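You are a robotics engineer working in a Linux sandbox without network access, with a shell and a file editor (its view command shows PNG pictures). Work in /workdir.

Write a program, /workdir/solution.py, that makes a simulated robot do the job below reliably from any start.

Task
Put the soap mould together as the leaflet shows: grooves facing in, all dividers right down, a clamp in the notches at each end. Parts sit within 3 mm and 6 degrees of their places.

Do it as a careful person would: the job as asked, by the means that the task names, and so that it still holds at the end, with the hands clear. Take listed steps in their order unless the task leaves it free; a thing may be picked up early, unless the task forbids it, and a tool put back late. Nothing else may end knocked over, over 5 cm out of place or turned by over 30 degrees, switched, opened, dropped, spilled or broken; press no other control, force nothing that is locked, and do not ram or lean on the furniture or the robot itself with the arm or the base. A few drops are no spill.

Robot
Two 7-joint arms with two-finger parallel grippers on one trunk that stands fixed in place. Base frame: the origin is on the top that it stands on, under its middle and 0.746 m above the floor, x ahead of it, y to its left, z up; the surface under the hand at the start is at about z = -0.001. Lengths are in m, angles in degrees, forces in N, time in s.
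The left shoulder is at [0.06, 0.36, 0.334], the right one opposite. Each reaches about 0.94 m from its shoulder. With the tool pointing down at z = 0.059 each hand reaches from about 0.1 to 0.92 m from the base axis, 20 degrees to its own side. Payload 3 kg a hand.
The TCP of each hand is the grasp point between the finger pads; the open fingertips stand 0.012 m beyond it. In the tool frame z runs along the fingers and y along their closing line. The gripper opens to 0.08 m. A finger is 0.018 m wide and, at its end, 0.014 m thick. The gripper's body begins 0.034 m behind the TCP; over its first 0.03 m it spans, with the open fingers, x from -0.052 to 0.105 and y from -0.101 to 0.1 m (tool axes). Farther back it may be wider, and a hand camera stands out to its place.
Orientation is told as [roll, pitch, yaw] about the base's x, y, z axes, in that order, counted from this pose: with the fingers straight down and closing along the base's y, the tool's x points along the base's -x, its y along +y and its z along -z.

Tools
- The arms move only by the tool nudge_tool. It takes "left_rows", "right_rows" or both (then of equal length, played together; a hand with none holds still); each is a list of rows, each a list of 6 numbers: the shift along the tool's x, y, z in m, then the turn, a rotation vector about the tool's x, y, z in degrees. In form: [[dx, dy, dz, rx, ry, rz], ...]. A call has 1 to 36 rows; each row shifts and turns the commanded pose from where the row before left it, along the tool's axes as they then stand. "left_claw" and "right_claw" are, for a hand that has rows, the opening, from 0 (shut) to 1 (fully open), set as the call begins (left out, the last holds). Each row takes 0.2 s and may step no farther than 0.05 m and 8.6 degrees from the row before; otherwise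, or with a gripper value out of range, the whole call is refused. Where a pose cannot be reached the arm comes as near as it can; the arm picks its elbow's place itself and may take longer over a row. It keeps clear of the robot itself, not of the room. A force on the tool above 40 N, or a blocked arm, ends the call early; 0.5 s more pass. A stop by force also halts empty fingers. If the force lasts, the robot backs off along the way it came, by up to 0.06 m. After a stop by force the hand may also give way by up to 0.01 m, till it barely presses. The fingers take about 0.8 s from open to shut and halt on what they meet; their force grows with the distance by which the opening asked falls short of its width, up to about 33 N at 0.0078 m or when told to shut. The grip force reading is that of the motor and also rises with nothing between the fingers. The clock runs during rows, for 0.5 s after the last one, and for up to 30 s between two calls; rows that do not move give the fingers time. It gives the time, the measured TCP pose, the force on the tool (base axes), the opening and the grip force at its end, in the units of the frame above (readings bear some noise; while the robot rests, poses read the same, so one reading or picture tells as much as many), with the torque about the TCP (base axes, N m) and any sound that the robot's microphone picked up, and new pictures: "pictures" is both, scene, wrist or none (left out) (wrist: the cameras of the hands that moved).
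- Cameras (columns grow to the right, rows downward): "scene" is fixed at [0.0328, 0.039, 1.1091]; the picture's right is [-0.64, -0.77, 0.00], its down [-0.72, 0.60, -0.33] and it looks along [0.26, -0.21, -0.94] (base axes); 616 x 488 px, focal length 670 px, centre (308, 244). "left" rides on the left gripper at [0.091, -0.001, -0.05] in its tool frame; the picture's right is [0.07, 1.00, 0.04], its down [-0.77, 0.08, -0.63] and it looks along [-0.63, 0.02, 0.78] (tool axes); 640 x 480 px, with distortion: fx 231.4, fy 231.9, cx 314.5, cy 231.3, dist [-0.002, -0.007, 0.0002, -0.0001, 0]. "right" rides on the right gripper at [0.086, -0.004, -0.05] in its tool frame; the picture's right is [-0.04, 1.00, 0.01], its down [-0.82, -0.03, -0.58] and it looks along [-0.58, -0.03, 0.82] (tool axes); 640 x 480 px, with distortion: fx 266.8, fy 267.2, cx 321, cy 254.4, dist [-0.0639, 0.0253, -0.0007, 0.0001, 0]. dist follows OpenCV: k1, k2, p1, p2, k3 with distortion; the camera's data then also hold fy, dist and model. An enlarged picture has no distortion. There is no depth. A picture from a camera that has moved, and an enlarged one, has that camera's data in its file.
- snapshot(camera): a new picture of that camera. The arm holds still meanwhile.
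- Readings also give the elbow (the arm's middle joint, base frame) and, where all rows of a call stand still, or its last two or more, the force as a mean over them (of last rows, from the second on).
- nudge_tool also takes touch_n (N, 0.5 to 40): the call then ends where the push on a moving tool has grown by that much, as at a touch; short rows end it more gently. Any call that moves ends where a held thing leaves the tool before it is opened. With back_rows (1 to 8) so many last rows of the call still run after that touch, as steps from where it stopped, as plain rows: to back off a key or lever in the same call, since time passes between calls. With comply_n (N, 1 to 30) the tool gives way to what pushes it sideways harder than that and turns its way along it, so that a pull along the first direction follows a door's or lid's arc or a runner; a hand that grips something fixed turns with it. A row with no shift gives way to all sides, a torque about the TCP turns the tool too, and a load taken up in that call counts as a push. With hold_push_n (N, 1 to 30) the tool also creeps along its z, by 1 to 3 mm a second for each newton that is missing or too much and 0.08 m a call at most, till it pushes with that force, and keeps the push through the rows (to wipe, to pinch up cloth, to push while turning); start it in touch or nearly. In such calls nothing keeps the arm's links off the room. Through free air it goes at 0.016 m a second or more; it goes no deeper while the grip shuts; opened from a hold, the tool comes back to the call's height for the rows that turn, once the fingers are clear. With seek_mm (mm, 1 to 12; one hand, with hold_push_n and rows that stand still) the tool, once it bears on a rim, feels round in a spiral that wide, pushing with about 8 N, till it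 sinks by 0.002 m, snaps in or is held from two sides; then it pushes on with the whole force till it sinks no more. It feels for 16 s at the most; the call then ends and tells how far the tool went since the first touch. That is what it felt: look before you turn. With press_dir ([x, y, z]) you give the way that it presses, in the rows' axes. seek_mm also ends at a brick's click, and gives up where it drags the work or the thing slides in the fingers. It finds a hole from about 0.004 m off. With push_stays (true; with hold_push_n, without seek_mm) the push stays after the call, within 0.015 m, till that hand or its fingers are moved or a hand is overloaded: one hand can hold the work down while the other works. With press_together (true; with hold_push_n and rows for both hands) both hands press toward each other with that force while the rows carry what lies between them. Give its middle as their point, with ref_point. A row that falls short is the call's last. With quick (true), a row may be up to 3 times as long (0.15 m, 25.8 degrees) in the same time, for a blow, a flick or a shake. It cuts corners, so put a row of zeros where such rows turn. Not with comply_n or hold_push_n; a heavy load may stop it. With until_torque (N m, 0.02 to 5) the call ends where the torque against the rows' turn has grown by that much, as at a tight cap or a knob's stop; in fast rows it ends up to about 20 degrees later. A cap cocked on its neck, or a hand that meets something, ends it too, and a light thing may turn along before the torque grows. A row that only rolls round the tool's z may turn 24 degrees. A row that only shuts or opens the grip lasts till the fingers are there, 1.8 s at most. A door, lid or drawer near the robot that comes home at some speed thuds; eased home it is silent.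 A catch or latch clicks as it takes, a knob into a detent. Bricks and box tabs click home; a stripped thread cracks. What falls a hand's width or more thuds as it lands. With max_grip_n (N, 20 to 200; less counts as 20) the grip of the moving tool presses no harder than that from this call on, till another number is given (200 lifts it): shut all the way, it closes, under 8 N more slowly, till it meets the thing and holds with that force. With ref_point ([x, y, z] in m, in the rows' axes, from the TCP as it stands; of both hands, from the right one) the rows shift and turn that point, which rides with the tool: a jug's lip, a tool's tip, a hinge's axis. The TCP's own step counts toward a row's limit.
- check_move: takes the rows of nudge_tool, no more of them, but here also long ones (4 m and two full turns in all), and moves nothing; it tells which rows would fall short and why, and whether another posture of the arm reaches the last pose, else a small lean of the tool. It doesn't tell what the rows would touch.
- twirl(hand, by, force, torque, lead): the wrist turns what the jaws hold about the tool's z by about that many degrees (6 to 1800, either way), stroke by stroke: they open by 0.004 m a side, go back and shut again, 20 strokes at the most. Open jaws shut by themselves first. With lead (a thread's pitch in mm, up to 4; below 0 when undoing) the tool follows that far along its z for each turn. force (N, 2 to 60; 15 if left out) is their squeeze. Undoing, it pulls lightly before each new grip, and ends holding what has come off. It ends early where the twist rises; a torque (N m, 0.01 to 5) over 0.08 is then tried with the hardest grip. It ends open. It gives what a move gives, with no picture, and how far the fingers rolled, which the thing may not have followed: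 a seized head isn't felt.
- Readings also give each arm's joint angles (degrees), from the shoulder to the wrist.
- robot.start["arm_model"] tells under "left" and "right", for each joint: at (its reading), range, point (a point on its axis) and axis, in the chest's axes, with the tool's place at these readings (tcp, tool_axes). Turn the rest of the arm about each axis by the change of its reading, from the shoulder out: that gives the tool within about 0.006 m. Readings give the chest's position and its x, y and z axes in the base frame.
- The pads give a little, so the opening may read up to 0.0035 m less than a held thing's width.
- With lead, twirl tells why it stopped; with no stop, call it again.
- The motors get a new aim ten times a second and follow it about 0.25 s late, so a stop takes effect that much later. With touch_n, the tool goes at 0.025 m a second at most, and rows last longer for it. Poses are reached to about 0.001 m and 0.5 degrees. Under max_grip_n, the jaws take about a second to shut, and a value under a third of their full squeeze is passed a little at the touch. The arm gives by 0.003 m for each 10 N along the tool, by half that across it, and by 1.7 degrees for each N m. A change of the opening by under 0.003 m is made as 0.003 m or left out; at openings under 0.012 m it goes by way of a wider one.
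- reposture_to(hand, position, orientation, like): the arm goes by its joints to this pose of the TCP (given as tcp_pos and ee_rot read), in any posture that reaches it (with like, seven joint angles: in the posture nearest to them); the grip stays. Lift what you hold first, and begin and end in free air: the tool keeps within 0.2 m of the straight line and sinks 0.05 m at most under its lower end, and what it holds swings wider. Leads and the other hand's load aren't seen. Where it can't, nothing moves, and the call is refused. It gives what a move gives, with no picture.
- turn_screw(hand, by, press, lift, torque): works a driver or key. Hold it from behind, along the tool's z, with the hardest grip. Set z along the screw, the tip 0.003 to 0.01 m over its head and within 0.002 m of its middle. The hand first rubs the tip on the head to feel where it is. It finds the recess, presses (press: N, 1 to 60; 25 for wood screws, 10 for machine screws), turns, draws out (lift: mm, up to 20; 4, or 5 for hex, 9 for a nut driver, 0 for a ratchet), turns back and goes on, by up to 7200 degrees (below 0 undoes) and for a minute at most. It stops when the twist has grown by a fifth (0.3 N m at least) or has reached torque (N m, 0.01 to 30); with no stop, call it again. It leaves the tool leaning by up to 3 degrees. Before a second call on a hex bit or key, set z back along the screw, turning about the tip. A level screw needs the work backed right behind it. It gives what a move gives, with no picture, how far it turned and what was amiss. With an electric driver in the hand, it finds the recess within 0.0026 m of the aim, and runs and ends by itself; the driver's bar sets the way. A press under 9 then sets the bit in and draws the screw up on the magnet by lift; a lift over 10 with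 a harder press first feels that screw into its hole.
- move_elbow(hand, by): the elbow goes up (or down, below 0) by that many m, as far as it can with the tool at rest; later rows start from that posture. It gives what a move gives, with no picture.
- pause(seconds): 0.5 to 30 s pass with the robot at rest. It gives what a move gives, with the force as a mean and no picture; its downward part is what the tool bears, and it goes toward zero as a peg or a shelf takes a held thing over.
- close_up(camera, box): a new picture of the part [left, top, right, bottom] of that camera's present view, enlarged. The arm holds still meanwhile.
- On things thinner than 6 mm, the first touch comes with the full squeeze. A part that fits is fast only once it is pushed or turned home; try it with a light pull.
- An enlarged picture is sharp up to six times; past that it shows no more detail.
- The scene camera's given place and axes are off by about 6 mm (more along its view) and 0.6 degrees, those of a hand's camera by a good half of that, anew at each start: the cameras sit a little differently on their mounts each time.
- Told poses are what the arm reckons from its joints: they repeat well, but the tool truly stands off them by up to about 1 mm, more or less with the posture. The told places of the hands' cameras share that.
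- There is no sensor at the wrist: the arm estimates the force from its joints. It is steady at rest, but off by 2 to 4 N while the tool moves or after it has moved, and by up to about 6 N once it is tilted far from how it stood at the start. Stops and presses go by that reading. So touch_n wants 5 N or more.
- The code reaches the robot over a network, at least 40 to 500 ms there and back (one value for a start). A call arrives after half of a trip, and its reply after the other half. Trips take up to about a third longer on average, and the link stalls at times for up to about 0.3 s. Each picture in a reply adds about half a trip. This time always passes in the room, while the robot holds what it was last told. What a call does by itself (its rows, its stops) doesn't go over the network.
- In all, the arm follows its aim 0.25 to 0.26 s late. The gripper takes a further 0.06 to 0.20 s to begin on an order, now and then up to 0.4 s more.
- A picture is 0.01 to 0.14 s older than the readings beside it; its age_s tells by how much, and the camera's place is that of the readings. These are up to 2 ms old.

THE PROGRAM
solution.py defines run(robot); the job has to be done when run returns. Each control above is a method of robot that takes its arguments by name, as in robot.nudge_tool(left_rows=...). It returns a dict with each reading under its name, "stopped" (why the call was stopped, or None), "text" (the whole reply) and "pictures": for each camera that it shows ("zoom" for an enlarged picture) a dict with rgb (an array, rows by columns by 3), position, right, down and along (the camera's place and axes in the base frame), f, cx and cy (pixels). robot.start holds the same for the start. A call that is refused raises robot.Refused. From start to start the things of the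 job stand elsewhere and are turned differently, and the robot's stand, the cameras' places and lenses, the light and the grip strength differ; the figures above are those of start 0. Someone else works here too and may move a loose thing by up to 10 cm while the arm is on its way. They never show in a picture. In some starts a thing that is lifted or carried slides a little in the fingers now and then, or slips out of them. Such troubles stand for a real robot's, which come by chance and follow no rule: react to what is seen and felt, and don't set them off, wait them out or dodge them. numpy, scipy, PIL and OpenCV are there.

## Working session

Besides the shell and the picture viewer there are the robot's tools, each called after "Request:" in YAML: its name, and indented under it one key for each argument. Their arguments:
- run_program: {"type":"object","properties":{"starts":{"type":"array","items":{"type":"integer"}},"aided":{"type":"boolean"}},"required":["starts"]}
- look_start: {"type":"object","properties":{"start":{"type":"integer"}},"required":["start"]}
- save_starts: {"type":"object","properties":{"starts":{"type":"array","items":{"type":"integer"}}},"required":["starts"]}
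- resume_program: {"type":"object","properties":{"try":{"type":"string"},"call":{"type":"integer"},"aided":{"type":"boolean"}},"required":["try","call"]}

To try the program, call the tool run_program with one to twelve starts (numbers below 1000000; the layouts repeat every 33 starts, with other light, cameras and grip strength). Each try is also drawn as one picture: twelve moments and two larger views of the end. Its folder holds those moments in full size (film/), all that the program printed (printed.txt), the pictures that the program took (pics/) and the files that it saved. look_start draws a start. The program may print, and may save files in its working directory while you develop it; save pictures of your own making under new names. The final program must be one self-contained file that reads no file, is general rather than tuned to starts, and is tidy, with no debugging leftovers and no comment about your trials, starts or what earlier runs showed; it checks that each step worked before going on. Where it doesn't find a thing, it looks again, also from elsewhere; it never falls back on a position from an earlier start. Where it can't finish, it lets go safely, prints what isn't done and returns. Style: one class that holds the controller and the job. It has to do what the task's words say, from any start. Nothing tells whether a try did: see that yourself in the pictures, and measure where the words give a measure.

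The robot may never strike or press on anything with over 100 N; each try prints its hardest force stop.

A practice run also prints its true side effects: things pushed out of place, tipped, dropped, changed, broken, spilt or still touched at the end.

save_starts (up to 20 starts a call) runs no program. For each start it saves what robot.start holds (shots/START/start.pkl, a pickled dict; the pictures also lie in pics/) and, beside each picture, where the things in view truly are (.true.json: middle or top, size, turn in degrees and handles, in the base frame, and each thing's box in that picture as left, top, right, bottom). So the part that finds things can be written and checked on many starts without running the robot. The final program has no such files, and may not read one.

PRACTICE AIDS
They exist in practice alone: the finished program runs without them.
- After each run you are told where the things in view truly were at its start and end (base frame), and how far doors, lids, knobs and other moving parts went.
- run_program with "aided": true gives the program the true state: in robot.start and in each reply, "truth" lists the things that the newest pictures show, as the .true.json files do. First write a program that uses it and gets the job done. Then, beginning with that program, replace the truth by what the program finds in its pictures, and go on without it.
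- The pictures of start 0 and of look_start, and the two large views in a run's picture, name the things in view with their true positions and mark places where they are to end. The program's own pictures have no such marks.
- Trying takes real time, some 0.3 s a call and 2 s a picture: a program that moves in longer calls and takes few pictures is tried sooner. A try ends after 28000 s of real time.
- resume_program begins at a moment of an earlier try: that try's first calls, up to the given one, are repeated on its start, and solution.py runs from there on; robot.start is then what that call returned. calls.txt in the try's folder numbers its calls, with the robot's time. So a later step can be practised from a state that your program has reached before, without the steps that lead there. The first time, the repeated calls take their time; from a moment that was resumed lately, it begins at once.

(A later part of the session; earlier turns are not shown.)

```bash
cd /workdir && cat src/d_fit.py src/e_find.py
```

```text
    # ---------------------------------------------------------------- fitting things to pictures

    def camera(self, picture):
        return where(picture.tool) @ self.mount[picture.hand].local

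    def project(self, picture, points):
        """Pixels and depths of points, and which of them lie in the picture."""
        local = carry(inv(self.camera(picture)), points)
        pixels = local[..., :2] / np.maximum(local[..., 2:], 1e-3) * picture.focal + picture.centre
        inside = ((pixels > 3) & (pixels < np.array(picture.rgb.shape[1::-1]) - 4)).all(-1) & (local[..., 2] > 0.02)
        return pixels, local[..., 2], inside

    def hidden(self, points, eye, hands, things):
        """Which points are behind a thing or a hand, seen from the eye."""
        covered = np.zeros(len(points), bool)
        for thing in things:
            shape = self.shapes[thing.kind]
            covered |= crosses(points, eye, where(thing), shape.low, shape.high)
        for tool, opening in hands:
            inner = opening / MM / 2
            boxes = [((-24, -104, -140), (24, 104, -35)), ((-55, -55, -290), (55, 55, -110))]
            for near, far, back, front in ((0, 16, -12, 11), (0, 23, -26, -12), (6, 28, -40, -26)):
                boxes += [((-11, inner + near, back), (11, inner + far, front)),
                          ((-11, -inner - far, back), (11, -inner - near, front))]
            for low, high in np.array(boxes) * MM:
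                covered |= crosses(points, eye, tool, low[None], high[None])
        return covered

    def trace(self, picture, thing, columns, covariance):
        """For each visible piece of a thing's edges: how it moves with the unknowns, and the picture's edges near it."""
        shape, place, camera = self.shapes[thing.kind], where(thing), self.camera(picture)
        sight = carry(inv(place), camera[:3, 3]) - shape.middle
        a, b = (sight * shape.face1).sum(1), (sight * shape.face2).sum(1)
        outline = (a > 0) != (b > 0)
        bulge = unit(np.where(outline[:, None], abs(b)[:, None] * shape.face1 + abs(a)[:, None] * shape.face2,
                              shape.face1 + shape.face2))
        outward = shape.face1 + shape.face2
        middle = shape.middle + np.where(shape.convex, BEVEL, -BEVEL)[:, None] * MM * (bulge - outward)
        ends, depth, inside = self.project(picture, carry(place, [middle - shape.arm, middle + shape.arm]))
        seen = np.flatnonzero(inside.all(0) & (norm(ends[1] - ends[0], axis=1) > 2) & (depth[0] < 0.6)
                              & np.where(shape.convex, (a > 0) | (b > 0), (a > 0) & (b > 0)))
        if len(seen):
            probes = np.vstack([(shape.middle + 0.0002 * outward + end * shape.arm)[seen] for end in (-0.8, 0.8)])
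            others = [other for other in self.things if other is not thing]
            covered = self.hidden(carry(place, probes), camera[:3, 3], picture.hands, others + [thing])
            seen = seen[~covered.reshape(2, -1).any(0)]
        if not len(seen):
            return None
        ends, pixel = ends[:, seen], depth[:, seen].mean(0) / picture.focal
        normal = unit(ends[1] - ends[0]) @ [[0, 1], [-1, 0]]
        points = carry(place, middle[seen])
        slope = np.c_[normal, -(normal * (ends.mean(0) - picture.centre)).sum(1) / picture.focal]
        pixel = pixel / norm(slope, axis=1)
        across = unit(slope) @ camera[:3, :3].T
        rows = np.zeros((len(seen), len(covariance)))
        rows[:, 0] = (across * (points - place[:3, 3])).sum(1)
        movers = [(node, where(node), 1) for node in lineage(thing)]
        for node, axes, sign in movers + [(picture.tool, where(picture.tool), -1), (self.mount[picture.hand], camera, -1)]:
            if node.key in columns:
                lever = np.cross(points - axes[:3, 3], across)
                rows[:, columns[node.key]] += sign * np.c_[across @ axes[:3, :3], lever @ axes[:3, :3]]

        doubt = np.sqrt(abs((rows @ covariance * rows).sum(1)))
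        span = np.minimum((3 * doubt + 0.001) / pixel + 3, 120)
        steps = np.arange(-int(span.max()), int(span.max()) + 1)
        lattice = np.linspace(ends[0], ends[1], 10, axis=1)[:, :, None] + normal[:, None, None] * steps[:, None]
        profile = cv2.remap(picture.rgb, lattice.reshape(-1, len(steps), 2).astype(np.float32), None, cv2.INTER_LINEAR,
                            borderMode=cv2.BORDER_REPLICATE).reshape(len(seen), 10, len(steps), 3).mean(1)
        change = norm(gaussian_filter1d(profile, 1.0, axis=1, order=1), axis=2)
        left, mid, right = change[:, :-2], change[:, 1:-1], change[:, 2:]
        contrast = mid / (profile[:, 1:-1].mean(2) + 25) * (mid >= left) * (mid > right) * (abs(steps[1:-1]) < span[:, None])
        offset = steps[1:-1] + np.clip(0.5 * (left - right) / (left - 2 * mid + right - 1e-9), -1, 1)
        best = np.argsort(-contrast, axis=1)[:, :5]
        contrast = np.take_along_axis(contrast, best, 1)
        sharp = outline[seen] & ((outward[seen] @ place[2, :3] > -0.5) | (thing in self.held.values()))
        return Record(rows=rows, peaks=np.take_along_axis(offset, best, 1) * pixel[:, None], piece=seen,
                      strength=contrast ** 2 / (contrast ** 2 + 0.06 ** 2), weight=np.where(sharp, 1, 0.5),
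                      blur=np.hypot(0.6 * pixel, np.where(sharp, 0.2, 0.4) * MM))

    @staticmethod
    def pool(traces):
        traces = [vars(trace) for trace in traces if trace]
        return Record(**{key: np.concatenate([trace[key] for trace in traces]) for key in traces[0]}) if traces else None

    @staticmethod
    def agreement(trace, shift, widen=1.0):
        """How well each edge found agrees with its piece, when that is shifted across the line of sight."""
        return trace.strength * np.exp(-0.5 * ((trace.peaks - shift[..., None]) / (widen * trace.blur[:, None])) ** 2)

    def settle(self, trace, rows, step, prior):
        """Robust least squares from a first guess, for unknowns of unit variance about the prior."""
        for widen in (2.5, 2, 1.5, 1.5, 1, 1):
            agreement = self.agreement(trace, rows @ step, widen)
            best = agreement.max(1)
            peaks = np.take_along_axis(trace.peaks, agreement.argmax(1)[:, None], 1)[:, 0]
            weighted = rows.T * (best / (best + 0.3) / trace.blur ** 2)
            information = weighted @ rows + np.eye(len(step))
            step = np.linalg.solve(information, weighted @ peaks + prior)
        score = trace.weight @ self.agreement(trace, rows @ step).max(1) - 0.5 * ((step - prior) ** 2).sum()
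        return score, step, information

    def match(self, trace, rows, count=160):
        """The step of the unknowns that fits most edges, from chains of edges paired at random."""
        sizes, basis = np.linalg.eigh(rows.T @ rows)
        basis = basis[:, ::-1][:, :int(np.clip((sizes > (1.5 * MM) ** 2).sum(), 3, 14))]
        reduced, each = rows @ basis, np.arange(count)
        steps, spread = np.zeros((count, basis.shape[1])), np.tile(np.eye(basis.shape[1]), (count, 1, 1))
        appeal = trace.weight * trace.strength[:, 0] + 1e-6
        for _ in range(basis.shape[1] + 10):
            picks = self.random.choice(len(rows), (count, 5), p=appeal / appeal.sum())
            pulls = reduced[picks] @ spread
            doubts = (pulls * reduced[picks]).sum(2)
            chosen = (doubts * self.random.random(doubts.shape)).argmax(1)
            pick, pull = picks[each, chosen], pulls[each, chosen]
            variance = doubts[each, chosen] + trace.blur[pick] ** 2
            miss = trace.peaks[pick] - (reduced[pick] * steps).sum(1)[:, None]
            odds = trace.strength[pick] * np.exp(-0.5 * miss ** 2 / variance[:, None]) / self.random.exponential(size=miss.shape)
            gain = pull * ((odds.max(1) > 0.05) / variance)[:, None]
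            steps += gain * miss[each, odds.argmax(1)][:, None]
            spread -= gain[:, :, None] * pull[:, None]
        scores = self.agreement(trace, steps @ reduced.T, 2).max(2) @ trace.weight - 0.5 * (steps ** 2).sum(1)
        zero = np.zeros(rows.shape[1])
        guesses = [zero] + [basis @ steps[i] for i in np.argsort(-scores)[:4]]
        return max((self.settle(trace, rows, guess, zero) for guess in guesses), key=lambda result: result[0])

    def fit(self, pictures, things, calibrate=False, cameras=True):
        """Moves things (and the cameras) to where their edges fit the pictures, and notes how well they do."""
        nodes = [node for thing in things for node in lineage(thing)]
        nodes += [picture.tool for picture in pictures] * cameras + list(self.mount.values()) * calibrate
        nodes = list({node.key: node for node in nodes}.values())
        columns = {node.key: slice(1 + 6 * i, 7 + 6 * i) for i, node in enumerate(nodes)}
        prior = np.concatenate([[0.015 if calibrate else 1e-7]] + [node.slack for node in nodes])
        covariance, total = np.diag(prior ** 2), np.zeros(len(prior))

        def advance(step):
            total[:] += step
            for node in nodes:
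                node.local = node.local @ twist(step[columns[node.key]])
            if calibrate:
                self.set_scale(self.scale * (1 + step[0]))

        def judge(thing, trace, step):
            thing.pieces, thing.weights = trace.piece, trace.weight
            thing.support = self.agreement(trace, trace.rows @ step, 1.3).max(1)
            thing.seen = trace.weight.sum()
            thing.quality = trace.weight @ thing.support / thing.seen

        for thing in things:
            thing.seen = thing.quality = 0
            trace = self.pool(self.trace(picture, thing, columns, covariance) for picture in pictures)
            if trace:
                root = np.linalg.cholesky(covariance)
                _, step, information = self.match(trace, trace.rows @ root)
                judge(thing, trace, root @ step)
                if thing.quality > 0.2:
                    advance(root @ step)
                    covariance = root @ inv(information) @ root.T
        for _ in range(2):
            traces = [(thing, self.pool(self.trace(picture, thing, columns, covariance) for picture in pictures))
                      for thing in things if thing.quality > 0.2]
            joint = self.pool(trace for _, trace in traces)
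            if joint:
                _, step, information = self.settle(joint, joint.rows * prior, 0 * prior, -total / prior)
                for thing, trace in traces:
                    if trace:
                        judge(thing, trace, step * prior)
                advance(step * prior)
                covariance = inv(information) * np.outer(prior, prior)

    # ---------------------------------------------------------------- finding things

    @staticmethod
    def analyse(picture):
        """Adds a picture's line segments, its tint, and how much edge there is in each of eight directions."""
        if hasattr(picture, "segments"):
            return
        rgb = cv2.GaussianBlur(picture.rgb.astype(np.float32), (0, 0), 0.7)
        bright = rgb.mean(2)
        picture.tint = (rgb[..., 0] - rgb[..., 2]) / (rgb[..., 0] + rgb[..., 2] + 10)
        detector = cv2.createLineSegmentDetector(quant=1.5, sigma_scale=0.4)
        segments = []
        for channel in (90 * np.log(bright + 20) - 270, 160 * picture.tint + 110):
            found = detector.detect(channel.clip(0, 255).astype(np.uint8))[0]
            ends = np.zeros((0, 2, 2)) if found is None else found.reshape(-1, 2, 2)
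            length = norm(ends[:, 1] - ends[:, 0], axis=1)
            segments.append(ends[np.argsort(-length)[:min(120, (length > 22).sum())]])
        picture.segments = np.vstack(segments)
        dy, dx = np.gradient(rgb, axis=(0, 1))
        doubled = ((dx + 1j * dy) ** 2).sum(2) / (bright + 25) ** 2
        strength = (abs(doubled) / (abs(doubled) + 0.08 ** 2)).astype(np.float32)
        angle = np.angle(doubled).astype(np.float32)
        layers = [cv2.dilate(strength * (3 * np.cos(angle - i * np.pi / 4) - 1.8).clip(0, 1), None) for i in range(8)]
        picture.edginess = np.dstack([(255 * cv2.GaussianBlur(layer, (0, 0), 1)).astype(np.uint8) for layer in layers])

    def lines(self, pictures, tolerance):
        """Straight edges in space (pairs of end points) that pictures from three places or more agree on."""
        rays, eyes = [], []
        for picture in pictures:
            self.analyse(picture)
            camera, ends = self.camera(picture), (picture.segments - picture.centre) / picture.focal
            rays.append(np.dstack([ends, np.ones((len(ends), 2))]) @ camera[:3, :3].T)
            eyes.append(np.tile(camera[:3, 3], (len(ends), 1)))
        rays, eyes = unit(np.vstack(rays)), np.vstack(eyes)
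        station = np.unique(eyes.round(3), axis=0, return_inverse=True)[1].ravel()
        planes, heading = unit(np.cross(rays[:, 0], rays[:, 1])), unit(rays[:, 1] - rays[:, 0])
        levels, half = (eyes * planes).sum(1), (rays[:, 1] * heading).sum(1)

        def votes(mates, backing):
            return sum(backing[..., station[mates] == each].max(-1) for each in np.unique(station[mates]))

        proposals = []
        for i, (ray, eye) in enumerate(zip(rays, eyes)):
            depth = (levels - planes @ eye)[:, None] / (planes @ ray.T + 1e-12)
            height = eye[2] + depth * ray[:, 2]
            mates = np.flatnonzero(((depth > 0.08) & (depth < 0.7) & (height > -0.02) & (height < 0.28)).all(1)
                                   & (abs(planes @ planes[i]) < 0.992))
            bearing = (unit(eye + depth[mates, :, None] * ray - eyes[mates, None]) * heading[mates, None]).sum(2)
            low, high = bearing.min(1), bearing.max(1)
            shared = np.minimum(high, half[mates]) - np.maximum(low, -half[mates])
            shared /= np.maximum(high - low, 2 * half[mates])
            mates, shared = mates[shared > 0.3], shared[shared > 0.3]
            if len(mates) > 1:
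                ends = eye + depth[mates, :, None] * ray
                miss = abs(ends @ planes[mates].T - levels[mates]).max(1)
                backing = shared * np.maximum(0, 1 - (miss / tolerance) ** 2)
                best = votes(mates, backing).argmax()
                proposals.append((votes(mates, backing[best]), i, ends[best], mates, backing[best]))
        lines, free = [], np.ones(len(rays), bool)
        for _, i, ends, mates, backing in sorted(proposals, key=lambda proposal: -proposal[0]):
            if free[i] and votes(mates, backing * free[mates]) > 1.2:
                lines.append(ends)
                free[i] = free[mates[backing > 0.2]] = False
        return np.reshape(lines, (-1, 2, 3))

    def rate(self, kind, places, pictures, count):
        """A quick score from 0 to 1 for each of many poses of a thing, from its edges and its tint."""
        shape = self.shapes[kind]
        some = np.flatnonzero(shape.convex)
        some = some[np.linspace(0, len(some) - 1, min(count, len(some))).astype(int)]
        spots = np.r_[grid((-0.6, 0.6), [0], [0.4]), grid((-0.95, -0.25, 0.25, 0.95), [0], [0.9])] * shape.half
        sums = np.zeros((4, len(places)))
        for picture in pictures:
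            chosen = np.flatnonzero(self.project(picture, carry(places, shape.middle[some[::8]]))[2].any(1))
            near = places[chosen]
            eye = np.einsum("nji,nj->ni", near[:, :3, :3], self.camera(picture)[:3, 3] - near[:, :3, 3])
            a, b = (eye @ face[some].T > (shape.middle * face).sum(1)[some] for face in (shape.face1, shape.face2))
            pixels, _, inside = self.project(picture, carry(near, shape.middle[some]))
            way = self.project(picture, carry(near, (shape.middle + shape.arm)[some]))[0] - pixels
            layer = np.rint(np.arctan2(way[..., 0], -way[..., 1]) * 8 / np.pi).astype(int) % 8
            column, row = np.moveaxis(np.rint(pixels * inside[..., None]).astype(int), -1, 0)
            weight = inside * ((a != b) + 0.4 * (a & b))
            sums[:2, chosen] += (weight * picture.edginess[row, column, layer]).sum(1) / 255, weight.sum(1)
            pixels, _, inside = self.project(picture, carry(near, spots))
            column, row = np.moveaxis(np.rint(pixels * inside[..., None]).astype(int), -1, 0)
            tint = picture.tint[row, column]
            sums[2:, chosen] += (inside & ((tint < TINT[kind][0]) | (tint > TINT[kind][1]))).sum(1), inside.sum(1)
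        return sums[0] / (sums[1] + 0.3 * len(some)) * (1 - sums[2] / (sums[3] + 1))

    def guesses(self, kind, lines, pictures, upright):
        """Poses of a thing that lay one of its long edges along a line, the most likely first."""
        half = self.shapes[kind].half
        rolls = {"leaflet": (-30, 30), "long divider": range(-12, 13, 4), "cross divider": range(-12, 13, 4),
                 "clamp": (0, 90, 180, 270)}.get(kind, (0,)) if upright else range(0, 360, 6)
        around = np.array([pose(roll=roll) @ frame(edge * half) @ pose(yaw=yaw) for roll in rolls
                           for edge in grid([0], (-1, 1), (-1, 1)) for yaw in (0, 180)[:1 + ("wall" in kind)]])
        places = [np.zeros((0, 4, 4))]
        for line in lines:
            length, heading = norm(line[1] - line[0]), unit(line[1] - line[0])
            if min(0.5 * half[0], 0.05) < length < 2.2 * half[0] and abs(heading[2]) < (0.12 if upright else 0.95):
                side = unit(np.cross([0, 0, 1], heading))
                play = abs(half[0] - length / 2)
                slides = np.linspace(-play, play, int(play / 0.003) + 2)[:, None]
                along = frame(line.mean(0) + slides * heading, np.c_[heading, side, np.cross(heading, side)])
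                batch = (along[:, None] @ around).reshape(-1, 4, 4)
                foot = batch[:, 2, 3] - abs(batch[:, 2, :3]) @ half - self.table
                places.append(batch[(foot > -0.01) & (foot < (0.025 if upright else 0.1))])
        places = np.vstack(places)
        for count, keep, views in ((16, 2000, pictures[::1 + 2 * (len(places) > 30000)]), (150, 400, pictures)):
            score = np.concatenate([self.rate(kind, batch, views, count)
                                    for batch in np.array_split(places, len(places) // 10000 + 1)])
            places = places[np.argsort(-score)[:keep]]
        tops = carry(places, [[0, 0, half[2]], [0, 0, -half[2]]])
        same = norm(tops[:, None] - tops, axis=3).max(2) < 0.012
        return places[~np.tril(same, -1).any(1)]

    def overlap(self, thing, other):
        """The share of a thing that lies well inside another, taken as plain boxes."""
        spots = grid(np.linspace(-0.9, 0.9, 9), [0], (-0.8, 0, 0.8)) * self.shapes[thing.kind].half
        return np.mean(box_distance(carry(where(thing), spots), where(other), self.shapes[other.kind].half) < 0.001)

    def find(self, pictures, wanted, upright=True, tolerance=0.0015):
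        """Adds the wanted things (kind: count) that the pictures show to the known ones."""
        lines = self.lines(pictures, tolerance)
        for thing in self.things:
            distance = box_distance(lines, where(thing), self.shapes[thing.kind].half)
            lines = lines[distance.max(1) > 0.002]
        found = []
        for kind, count in wanted.items():
            for place in self.guesses(kind, lines, pictures, upright)[:count + 5] if count else ():
                thing = link(place, kind=kind, slack=slack((4, 2, 2), (3, 1, 1)), seat=None, failures=0, presses=0)
                self.fit(pictures, [thing], cameras=False)
                thing.merit = min(thing.quality, 0.1 + self.rate(kind, thing.local[None], pictures, 150)[0])
                found.append(thing)
        wanted = dict(wanted)
        for thing in sorted(found, key=lambda thing: -thing.merit):
            if wanted[thing.kind] and thing.merit > 0.3 and all(self.overlap(thing, other) < 0.25 for other in self.things):
                self.fit(pictures, [thing], cameras=False)
                dbg('found', thing.kind, round(thing.merit, 2), round(thing.quality, 2), thing.seen, dtruth(self, thing))  #DBG
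                if thing.quality > 0.42 and thing.seen > 60:
                    self.things.append(thing)
                    wanted[thing.kind] -= 1

    def missing(self):
        return {kind: count - sum(thing.kind == kind for thing in self.things) for kind, count in COUNT.items()}

    def find_large(self, kind, pictures, calibrate):
        """The base or the leaflet; each hand's pictures are searched alone, as the cameras may not agree yet."""
        guesses = []
        for hand in sorted({picture.hand for picture in pictures}):
            own = [picture for picture in pictures if picture.hand == hand]
            guesses.append(self.guesses(kind, self.lines(own, 0.003), own, True)[:3])
        mounts, scale, results = [self.mount[hand].local for hand in HANDS], self.scale, []

        def try_at(place):
            for hand, mount in zip(HANDS, mounts):
                self.mount[hand].local = mount
            self.set_scale(scale)
            thing = link(place, kind=kind, slack=slack(4, 1), seat=None)
            self.fit(pictures, [thing], calibrate, cameras=False)
            return thing

        for place in np.vstack(guesses):
            thing = try_at(place)
            results.append((thing.quality * self.rate(kind, thing.local[None], pictures, 150)[0], thing.local))
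        thing = try_at(max(results, key=lambda result: result[0])[1]) if results else None
        dbg(kind, np.round([r[0] for r in results], 2), thing and (thing.quality, thing.seen, dtruth(self, thing)))  #DBG
        return thing if thing and thing.quality > 0.35 else None

    def survey(self):
        """Finds everything on the table, and measures the parts' scale and how the cameras sit."""
        self.table = 0.26
        for hand in HANDS:
            self.glide(hand, pose(z=max(0.0, 0.38 - self.told(hand)[2, 3])) @ self.told(hand), opening=FULL_OPENING)
        pictures = []
        for shift in (0, 0.04, -0.04):
            self.table = 0.26
            for hand in HANDS:
                self.try_travel(OTHER[hand], PARKED)
                pictures += self.sweep(hand, shift)
            self.table = -0.005
            self.base = self.find_large("base", pictures, True)
            leaflet = self.find_large("leaflet", pictures, False)
            if self.base and leaflet:
                break
        else:
            raise RuntimeError("the base or the leaflet is not to be seen")
        self.things = [self.base, leaflet]
        self.table = self.base.local[2, 3] - self.shapes["base"].half[2] - BOARD_THICKNESS
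        self.find(pictures, self.missing())
        for hand in HANDS[::-1]:
            for azimuth, elevation in ((180, 45), (95, 45), (30, 75), (-100, 70)):
                if self.take_vantage(hand, self.corners(self.base), azimuth * SIDE[hand], elevation, 0.27):
                    pictures += self.shoot(hand, [self.box_around(hand, self.corners(self.base), 0.02)])
        for _ in range(2):
            self.fit(pictures, [thing for thing in self.things if thing is not leaflet], calibrate=True)
        dbg('scale', self.scale, *[(untwist(inv(self.told_mount[h]) @ self.mount[h].local) * 1e3).round(1) for h in HANDS])  #DBG
        dsave(self, 'survey', pictures)  #DBG
        for upright in (True, False):
            if any(self.missing().values()):
                self.find(pictures, self.missing(), upright)
        for thing in self.things: dbg('  ', thing.kind, round(thing.quality, 2), dtruth(self, thing))  #DBG
```

```bash
cd /workdir && cat src/f_take.py src/g_put.py
```

```text
    # ---------------------------------------------------------------- taking parts

    def grips(self, kind, side=0, bite=0.019):
        """Ways to pinch a part so deep from above, or from a side so many degrees round its length."""
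        legs = CLAMP_LEG * MM * self.scale if kind == "clamp" else 0
        _, width, height = 2 * self.shapes[kind].half - (0, 0, legs)
        if side % 180:
            width, height = height, width
        bite = min(bite, height - (0.004 if legs else 0))
        for x in sorted({sign * x for x in GRIP_X[kind] for sign in (-1, 1)}):
            for tilt, yaw in grid((0, -10, 10, -20, 20, -32, 32), (0, 180)):
                beyond = abs(pose(pitch=tilt)[2, :3]) @ (0.007, 0, FINGERTIP)
                tool = pose(x * MM * self.scale, 0, height / 2 - bite + beyond, pitch=tilt) @ pose(yaw=yaw)
                yield Record(tool=pose(z=legs / 2, roll=side) @ tool @ TOOL_DOWN, width=width, opening=width + 0.011,
                             flat=bite == height, cost=abs(x) / 25 + abs(tilt) / 8 + 1.5 * (x * (yaw - 90) < 0))

    def hand_room(self, tool, opening, part):
        """How far the fingers, and the rest of the hand, stay from everything but a part."""
        balls = hand_shape(opening, fine=True)
        room = self.room_around(carry(tool, balls[:, :3]), [part]) - balls[:, 3]
        fingers = balls[:, 3] < 0.002
        return room[..., fingers].min(-1), room[..., ~fingers].min(-1)

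    def reach(self, hand, tool, rise):
        """A cost, and the postures at a tool pose and straight above it; None if the arm can't move between them."""
        low = self.posture(hand, tool, room=(-0.02, 0.025))
        high = None if low is None else self.posture(hand, pose(z=rise) @ tool, low, room=(0, 0.025))
        if high is None or abs(high - low).max() > 40:
            return None
        tight = max(0, 12 - min(joint_room(low), joint_room(high)))
        close = max(0, 0.07 - self.clearance(hand, [low, high], PARKED)[:, 1].min())
        return Record(cost=tight / 2.5 + close / 0.007 + max(0, 75 - low[3]) / 10 + abs(low[4]) / 40, low=low, high=high)

    def release_height(self, part, tool):
        """How far above its seat a part has to be let go for the hand to stay clear, and the hand's room there."""
        heights = np.r_[0:5:0.5, 5:22:2] * MM
        fingers, rest = self.hand_room(frame(heights[:, None] * (0, 0, 1)) @ tool,
                                       max(0.013, 2 * self.shapes[part.kind].half[1] + 0.008), part)
        for height, room in zip(heights[fingers > 0.0003], rest[fingers > 0.0003]):
            if room > 0.003:
                return height, room
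        return 0.05, 0

    def plan_seat(self, hand, part, grip, seats, limit=np.inf):
        """The easiest seat for a part held at a grip, if there is one that costs less than a limit."""
        best = None
        for seat in seats:
            for way in seat.ways:
                tool = where(self.base) @ way @ grip
                height, room = self.release_height(part, tool)
                cost = max(0, 0.02 - room) / 0.003 + height / 0.003 + 3 * seat.failures * self.random.random()
                cost += max(0, height + 0.002 - seat.narrows[-1]) / 0.0005
                if cost < limit and height < seat.narrows[-1] + 0.002:
                    bring = self.reach(hand, pose(z=height) @ tool, seat.narrows[0] + 0.05)
                    if bring and cost + bring.cost < limit:
                        limit = cost + bring.cost
                        best = Record(cost=limit, seat=seat, way=way, postures=[bring.low, bring.high])
        return best

    def free_grips(self, part, sides):
        """The grips from these sides that point downward and have room, their costs raised where it is tight."""
        body = hand_shape(0)[:-4]
        for side, (bite, cost) in itertools.product(sides, ((0.019, 0), (0.012, 3))):
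            for grip in self.grips(part.kind, side, bite):
                tool = where(part) @ grip.tool
                own = box_distance(carry(grip.tool, body[:, :3]), np.eye(4), self.shapes[part.kind].half) - body[:, 3]
                if tool[2, 2] > -0.55 or own.min() < 0.003:
                    continue
                fingers, rest = self.hand_room(tool, grip.opening, part)
                grip.cost += (cost + max(0, 0.004 - fingers) / 0.0007 + max(0, 0.015 - rest) / 0.003
                              + part.failures * (1 + 3 * self.random.random()))
                if fingers < 0.002:
                    grip.opening = grip.width + max(0.0025, 0.0055 + fingers)
                    fingers, rest = self.hand_room(tool, grip.opening, part)
                if fingers > -0.0025 and rest > 0.002:
                    yield grip

    def plan_fetch(self, parts, seats):
        """The easiest choice of part, hand and grip: to go straight to a seat, or else to the other hand."""
        for direct in (True, False):
            options, best = [], None
            for part in parts:
                for grip in self.free_grips(part, [0] if direct else [0, 90, 180, 270]):
                    if direct or abs(grip.tool[0, 3]) > 0.03 and grip.tool[0, 3] * grip.tool[0, 0] > 0:
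                        options += [(grip.cost, part, grip, hand) for hand in HANDS]
            for cost, part, grip, hand in sorted(options, key=lambda option: option[0]):
                limit = best.cost - cost if best else np.inf
                fetch = limit > 0 and self.reach(hand, where(part) @ grip.tool, 0.1)
                if fetch and fetch.cost < limit:
                    bring = self.plan_seat(hand, part, grip.tool, seats, limit - fetch.cost) if direct else Record(cost=0)
                    if bring:
                        best = Record(cost=cost + fetch.cost + bring.cost, part=part, grip=grip, hand=hand, over=fetch.high)
            if best:
                return best
        raise RuntimeError(f"no hand can take a {seats[0].kind}")

    def grasp(self, hand, part, grip):
        """From a little way off: looks at a part once more, and closes the fingers on it."""
        passed = part is self.held[OTHER[hand]]
        part.slack = slack(3, 3) if passed else slack((1.5, 1.5, 0.7), (2, 0.7, 0.7))
        pictures = [self.shoot(each, [self.box_around(each, self.corners(part), 0.01)])[0]
                    for each in (HANDS if passed else [hand])]
        before = part.local  #DBG
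        self.fit(pictures, [part])
        dbg('grasp', dsave(self, 'pick', pictures), hand, part.kind, round(part.quality, 2), part.seen, dfmt(inv(before) @ part.local), 'grip', dfmt(grip.tool @ TOOL_DOWN))  #DBG
        if part.quality < 0.45:
            raise RuntimeError(f"the {part.kind} is not where it was")
        tool = self.tool[hand].told @ inv(self.tool[hand].local) @ where(part) @ grip.tool
        self.glide(hand, tool @ pose(z=-0.028), opening=grip.opening, rest=3)
        self.glide(hand, tool @ pose(z=0.003 * grip.flat), step=0.005 - 0.003 * grip.flat, touch_n=7)
        if gap(self.told(hand), tool)[0] < 0.004:
            self.glide(hand, rest=1, opening=0)
        dbg('  width', self.opening(hand), round(grip.width, 4), self.reading[hand + '_grasp_force'], dfmt(inv(tool) @ self.told(hand)), self.reading[hand + '_ft_force'])  #DBG
        if not max(0.001, grip.width - 0.0035) < self.opening(hand) < grip.width + 0.002:
            self.glide(hand, rest=1, opening=grip.opening)
            self.glide(hand, self.told(hand) @ pose(z=-0.06))
            raise RuntimeError(f"the fingers missed the {part.kind}")
        shift = inv(grip.tool) @ inv(where(part)) @ where(self.tool[hand])
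        shift = pose(shift[0, 3], 0, shift[2, 3], pitch=np.degrees(untwist(shift)[4]))
        if passed:
            self.let_go(OTHER[hand])
        part.local, part.parent, part.width = inv(grip.tool @ shift), self.tool[hand], self.opening(hand)
        self.held[hand], part.seat = part, None

    def let_go(self, hand, parent=None):
        """Opens the fingers a little, backs away from the part and opens them fully."""
        part, self.held[hand] = self.held[hand], None
        hang(part, parent)
        self.glide(hand, rest=2, opening=max(0.013, part.width + 0.008))
        self.glide(hand, self.told(hand) @ pose(z=-0.03), step=0.01)
        self.glide(hand, self.told(hand) @ pose(z=-0.05))
        self.glide(hand, rest=1, opening=FULL_OPENING)

    def fetch(self, parts, seats):
        plan = self.plan_fetch(parts, seats)
        hand, part = plan.hand, plan.part
        dbg('FETCH', part.kind, hand, round(plan.cost, 1), 'clock', self.reading['clock'], dtime())  #DBG
        self.at_work, part.home = [part], where(part)
        self.leads = [part.home[:3, 3]]
        self.travel(hand, plan.over)
        self.grasp(hand, part, plan.grip)
        self.glide(hand, pose(z=0.02) @ self.told(hand), step=0.007)
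        self.glide(hand, pose(z=0.08) @ self.told(hand))

    def meeting(self, giver, grip):
        """Postures of both arms from which the free hand can advance to a grip on the other's part."""
        taker, hold = OTHER[giver], inv(self.held[giver].local)
        across = unit(grip[:3, 2] - hold[:3, 2]) * SIDE[giver]
        best = None
        for _ in range(250):
            up = -grip[:3, 2] - hold[:3, 2] + 0.4 * self.random.normal(size=3)
            ahead = unit(np.cross(across, up))
            place = (pose(*(0.36, 0, 0.36, 0, -15, 0) + self.random.normal(size=6) * (0.05, 0.04, 0.05, 20, 25, 30))
                     @ frame(np.zeros(3), np.array([ahead, across, np.cross(ahead, across)])))
            offer = self.posture(giver, place @ hold, room=(0.04, 0.05))
            ready = None if offer is None else self.posture(taker, place @ grip @ pose(z=-0.09), None, offer, (0.04, 0.02))
            if ready is not None:
                ends = [self.posture(taker, place @ grip, ready), self.posture(giver, place @ hold @ pose(z=-0.08), offer)]
                if all(end is not None for end in ends):
                    cost = abs(np.array(ends) - [ready, offer]).max() - 2 * min(25, joint_room(ends + [ready, offer]).min())
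                    if best is None or cost < best[0]:
                        best = cost, offer, ready
        return best and best[1:]

    def hand_over(self, giver, seats):
        """Passes a part to the other hand, which takes it by its upper edge."""
        part, taker = self.held[giver], OTHER[giver]
        theirs, options = hand_shape(part.width + 0.008, fine=True), []
        for grip in self.grips(part.kind):
            own = hand_shape(grip.opening, fine=True)
            apart = (norm(carry(part.local @ grip.tool, own[:, :3])[:, None] - theirs[:, :3], axis=2)
                     - own[:, 3:] - theirs[:, 3]).min()
            if apart > 0.008:
                options.append((grip.cost + max(0, 0.045 - apart) / 0.003 + part.failures * self.random.random(), grip))
        for _, grip in sorted(options, key=lambda option: option[0])[:12]:
            postures = self.plan_seat(taker, part, grip.tool, seats) and self.meeting(giver, grip.tool)
            if postures:
                dbg('HANDOVER', part.kind, giver, np.round(postures).tolist(), dtime())  #DBG
                self.travel(giver, postures[0])
                self.travel(taker, postures[1], False)
                self.grasp(taker, part, grip)
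                return
        raise RuntimeError(f"the {part.kind} can't be brought to its place as it is held")

    # ---------------------------------------------------------------- putting parts in

    def lay_out_seats(self):
        """The places of the parts on the base, with the heights above them at which the way gets narrow."""
        for kind, foot, narrows, spots in (
                ("long wall", -SLOT_DEPTH, [SLOT_DEPTH], [(0, -SLOT_Y, 0), (0, SLOT_Y, 180)]),
                ("end wall", 0, [RIM], [(-END_X, 0, -90), (END_X, 0, 90)]),
                ("long divider", 0, [RIM], [(0, 0, 0)]),
                ("cross divider", 0, [RIM, SLIT], [(x, 0, 90) for x in (-CROSS_X, 0, CROSS_X)]),
                ("clamp", RIM - NOTCH_DEPTH - CLAMP_LEG, [CLAMP_LEG, NOTCH_DEPTH], [(-CLAMP_X, 0, 90), (CLAMP_X, 0, 90)])):
            height = DESIGN["base"][0][2] / 2 + foot + DESIGN[kind][0][2] / 2
            for x, y, yaw in spots:
                place = pose(*np.array([x, y, height]) * self.scale * MM, yaw=yaw)
                self.seats.append(Record(key=object(), kind=kind, narrows=np.array(narrows) * self.scale * MM, failures=0,
                                         ways=[place] if "wall" in kind else [place, place @ pose(yaw=180)]))

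    def seated(self, kind):
        return [thing for thing in self.things if thing.seat and thing.kind == kind]

    def free_seats(self, kind):
        taken = [thing.seat for thing in self.seated(kind)]
        return [seat for seat in self.seats if seat.kind == kind and seat not in taken]

    def offsets(self, part, goal):
        """Where the two lower corners of a part are from where they should end, in the goal's axes."""
        corners = grid((-1, 1), [0], [-1]) * self.shapes[part.kind].half
        return carry(inv(goal) @ where(part), corners) - corners

    def note_seat(self, part):
        """Notes the seat whose last narrow a free part has passed, if any, and how high its two ends still are."""
        part.seat = None
        for seat in self.free_seats(part.kind):
            for way in seat.ways:
                off = self.offsets(part, where(self.base) @ way)
                if (abs(off[:, :2]).max() < 0.003 and abs(off[:, 2]).max() < seat.narrows[-1] - 0.0008
                        and gap(where(part), where(self.base) @ way)[1] < 6):
                    part.seat, part.way, part.high = seat, way, off[:, 2]
        hang(part, self.base if part.seat else None)

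    def aim(self, kind, way, deep):
        """The part's final pose, going by where the mouths of its grooves and slits really are."""
        ideal = where(self.base) @ way
        if kind == "long wall":
            return ideal

        def mouth(mate, height):
            spot = carry(inv(mate.way), way[:3, 3]) * (1, 0, 0) + (0, 0, height * self.shapes[mate.kind].half[2])
            return carry(inv(ideal) @ where(mate), spot)

        mates = self.seated("end wall" if kind == "long divider" else "long wall")
        first, second = sorted((mouth(mate, 1) for mate in mates), key=lambda spot: spot[0])
        middle = (first + second) / 2
        if deep and kind == "cross divider":
            middle = 0.3 * middle + 0.7 * mouth(self.seated("long divider")[0], 0.5)
        DS.span = ((second - first) * 1e3).round(1).tolist(), (middle * 1e3).round(1).tolist()  #DBG
        return ideal @ pose(*middle[:2], yaw=np.degrees(np.arctan2(*(second - first)[1::-1])))

    def measure(self, part):
        """Fits a part and the mould, in pictures of both the part's ends from both hands."""
        half = self.shapes[part.kind].half
        others = [self.base] + [thing for thing in self.things if thing.seat and thing is not part]
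        for thing in others:
            thing.slack = slack((0.5, 0.5, 0.2), (1, 0.15, 0.3))
        self.base.slack = slack((1, 1, 0.3), (0.15, 0.15, 0.4))
        part.slack = slack((3, 0.7, 3), (0.8, 4, 0.5))
        for _ in range(3):
            before = self.corners(part)
            ends = [carry(where(part), grid([0.8 * sign, sign], [0], (-1, 0.5)) * half) for sign in (-1, 1)]
            pictures = [picture for hand in HANDS
                        for picture in self.shoot(hand, [self.box_around(hand, end, 0.02) for end in ends])]
            was = part.local  #DBG
            self.fit(pictures, others + [part])
            dbg('   m', dsave(self, 'm', pictures), ' '.join(f'{t.quality * 100:.0f}' for t in others + [part]), 'inhand', dfmt(inv(was) @ part.local), 'miss', dfmt(DS.miss), 'F', [self.reading[h + '_ft_force'] for h in HANDS if self.held[h]], (self.reading['stopped'] or '')[:17])  #DBG
            if self.base.quality < 0.25:
                raise RuntimeError("the mould is not where it was")
            if part.quality > 0.4 and abs(self.corners(part) - before).max() < 0.006:
                return
        raise RuntimeError(f"the {part.kind} is not to be made out")

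    def steer(self, hand, *places, **options):
        """Moves the hand so that the held part goes through these poses."""
        to_tool = inv(self.held[hand].local) @ inv(self.tool[hand].local) @ self.told(hand)
        return self.glide(hand, *[place @ to_tool for place in places], **options)

    def entry(self, kind, end, lead, hook):
        """Poses about a narrow that lower one end into it, draw that end against its wall and lower the other."""
        corner = self.shapes[kind].half * (end, 0, -1)
        return [frame(corner + np.array([end * shift, 0, height]) * MM)
                @ pose(pitch=np.degrees(slant * MM / 2 / corner[0])) @ frame(-corner)
                for shift, height, slant in ((-hook, 4, lead), (-hook, 2, lead), (-hook, -2.5, lead),
                                             (0.7 * hook, -2.5, lead), (0.7 * hook, -2.5, 0), (0, -3.5, 0))]

    def watch(self, hand, spots, bearing, beside):
        """Brings a hand's camera to the side of the other hand's work."""
        if not any(self.take_vantage(hand, spots, bearing, 35, far, beside) for far in (0.2, 0.24, 0.28, 0.32)):
            raise RuntimeError(f"the {hand} hand finds no place to watch from")

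    def insert(self, hand, plan):
        """Brings the held part over its seat, leads it through each narrow, takes it down and lets it go."""
        part, seat, way = self.held[hand], plan.seat, plan.way
        self.at_work = [part, seat]
        self.travel(hand, plan.postures[1])
        mouth = where(self.base) @ way @ pose(z=seat.narrows[0])
        spots = carry(mouth, grid((-1, 1), [0], (-1, 0, 1)) * self.shapes[part.kind].half)
        self.watch(OTHER[hand], spots, np.degrees(np.arctan2(mouth[1, 1], mouth[0, 1])), plan.postures)
        self.steer(hand, mouth @ pose(z=0.025), step=0.005, touch_n=7)
        self.measure(part)
        for deep, level in enumerate(seat.narrows):
            lead, hook = (2, 0) if deep else ENTRY[part.kind]
            level = max(level, self.release_height(part, where(self.base) @ way @ inv(part.local))[0] + 0.003)
            for attempt in range(8):
                miss = self.random.normal(size=2) * 0.08 * attempt * MM
                path = [pose(*miss, level) @ place for place in self.entry(part.kind, (1, -1)[attempt % 2], lead, hook)]
                self.steer(hand, self.aim(part.kind, way, deep) @ path[0], step=0.003, touch_n=10)
                self.measure(part)
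                goal = self.aim(part.kind, way, deep)
                dbg('over', deep, ((self.offsets(part, goal @ path[0])) * 1e3).round(1).tolist(), DS.span)  #DBG
                self.steer(hand, *[goal @ place for place in path[1:] for _ in range(2)], step=0.0015, touch_n=12)
                self.measure(part)
                off = self.offsets(part, self.aim(part.kind, way, deep))
                dbg('IN  ', deep, attempt, ((off - [0, 0, level]) * 1e3).round(1).tolist(), DS.span)  #DBG
                if off[:, 2].max() < level - 0.0015 and abs(off[:, :2]).max() < 0.002:
                    break
            else:
                raise RuntimeError(f"the {part.kind} doesn't go in")
        for _ in range(4):
            goal = self.aim(part.kind, way, True)
            height = self.release_height(part, goal @ inv(part.local))[0]
            if self.offsets(part, goal)[:, 2].max() < height + 0.0012:
                break
            self.steer(hand, goal @ pose(z=height), step=0.003, touch_n=10, rest=2)
            self.measure(part)
            dbg('DOWN', round(height * 1e3, 1), (self.offsets(part, self.aim(part.kind, way, True)) * 1e3).round(1).tolist())  #DBG
        self.let_go(hand, self.base)
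        self.measure(part)
        self.note_seat(part)
        dbg('SEAT', bool(part.seat), (self.offsets(part, where(self.base) @ way) * 1e3).round(1).tolist())  #DBG
        if not part.seat:
            raise RuntimeError(f"the {part.kind} has not stayed in its place")

    def press(self, part):
        """Pushes a part that stands high in its seat right down with shut fingers."""
        half, options = self.shapes[part.kind].half, []
        spot = where(self.base) @ part.way @ pose(0.45 * half[0] * np.sign(part.high[1] - part.high[0]), 0, half[2])
        for hand, yaw, tilt in itertools.product(HANDS, range(0, 360, 45), (0, -20, 20)):
            tool = spot @ pose(yaw=yaw, pitch=tilt) @ pose(z=FINGERTIP) @ TOOL_DOWN
            reach = self.hand_room(tool, 0, part)[1] > 0.008 and self.reach(hand, tool, 0.08)
            if reach:
                options.append((reach.cost + abs(tilt) / 4, hand, tool, reach))
        if not options:
            raise RuntimeError(f"no hand can press the {part.kind} down")
        _, hand, tool, reach = min(options, key=lambda option: option[0])
        dbg('PRESS', part.kind, hand, part.high.round(4), dtime())  #DBG
        self.travel(hand, reach.high)
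        self.glide(hand, pose(z=part.high.max() + 0.008) @ tool, opening=0, rest=3)
        self.glide(hand, pose(z=-0.003) @ tool, step=0.002, touch_n=10 + 5 * part.presses)
        self.glide(hand, pose(z=0.08) @ tool)
        self.glide(hand, rest=1, opening=FULL_OPENING)
```

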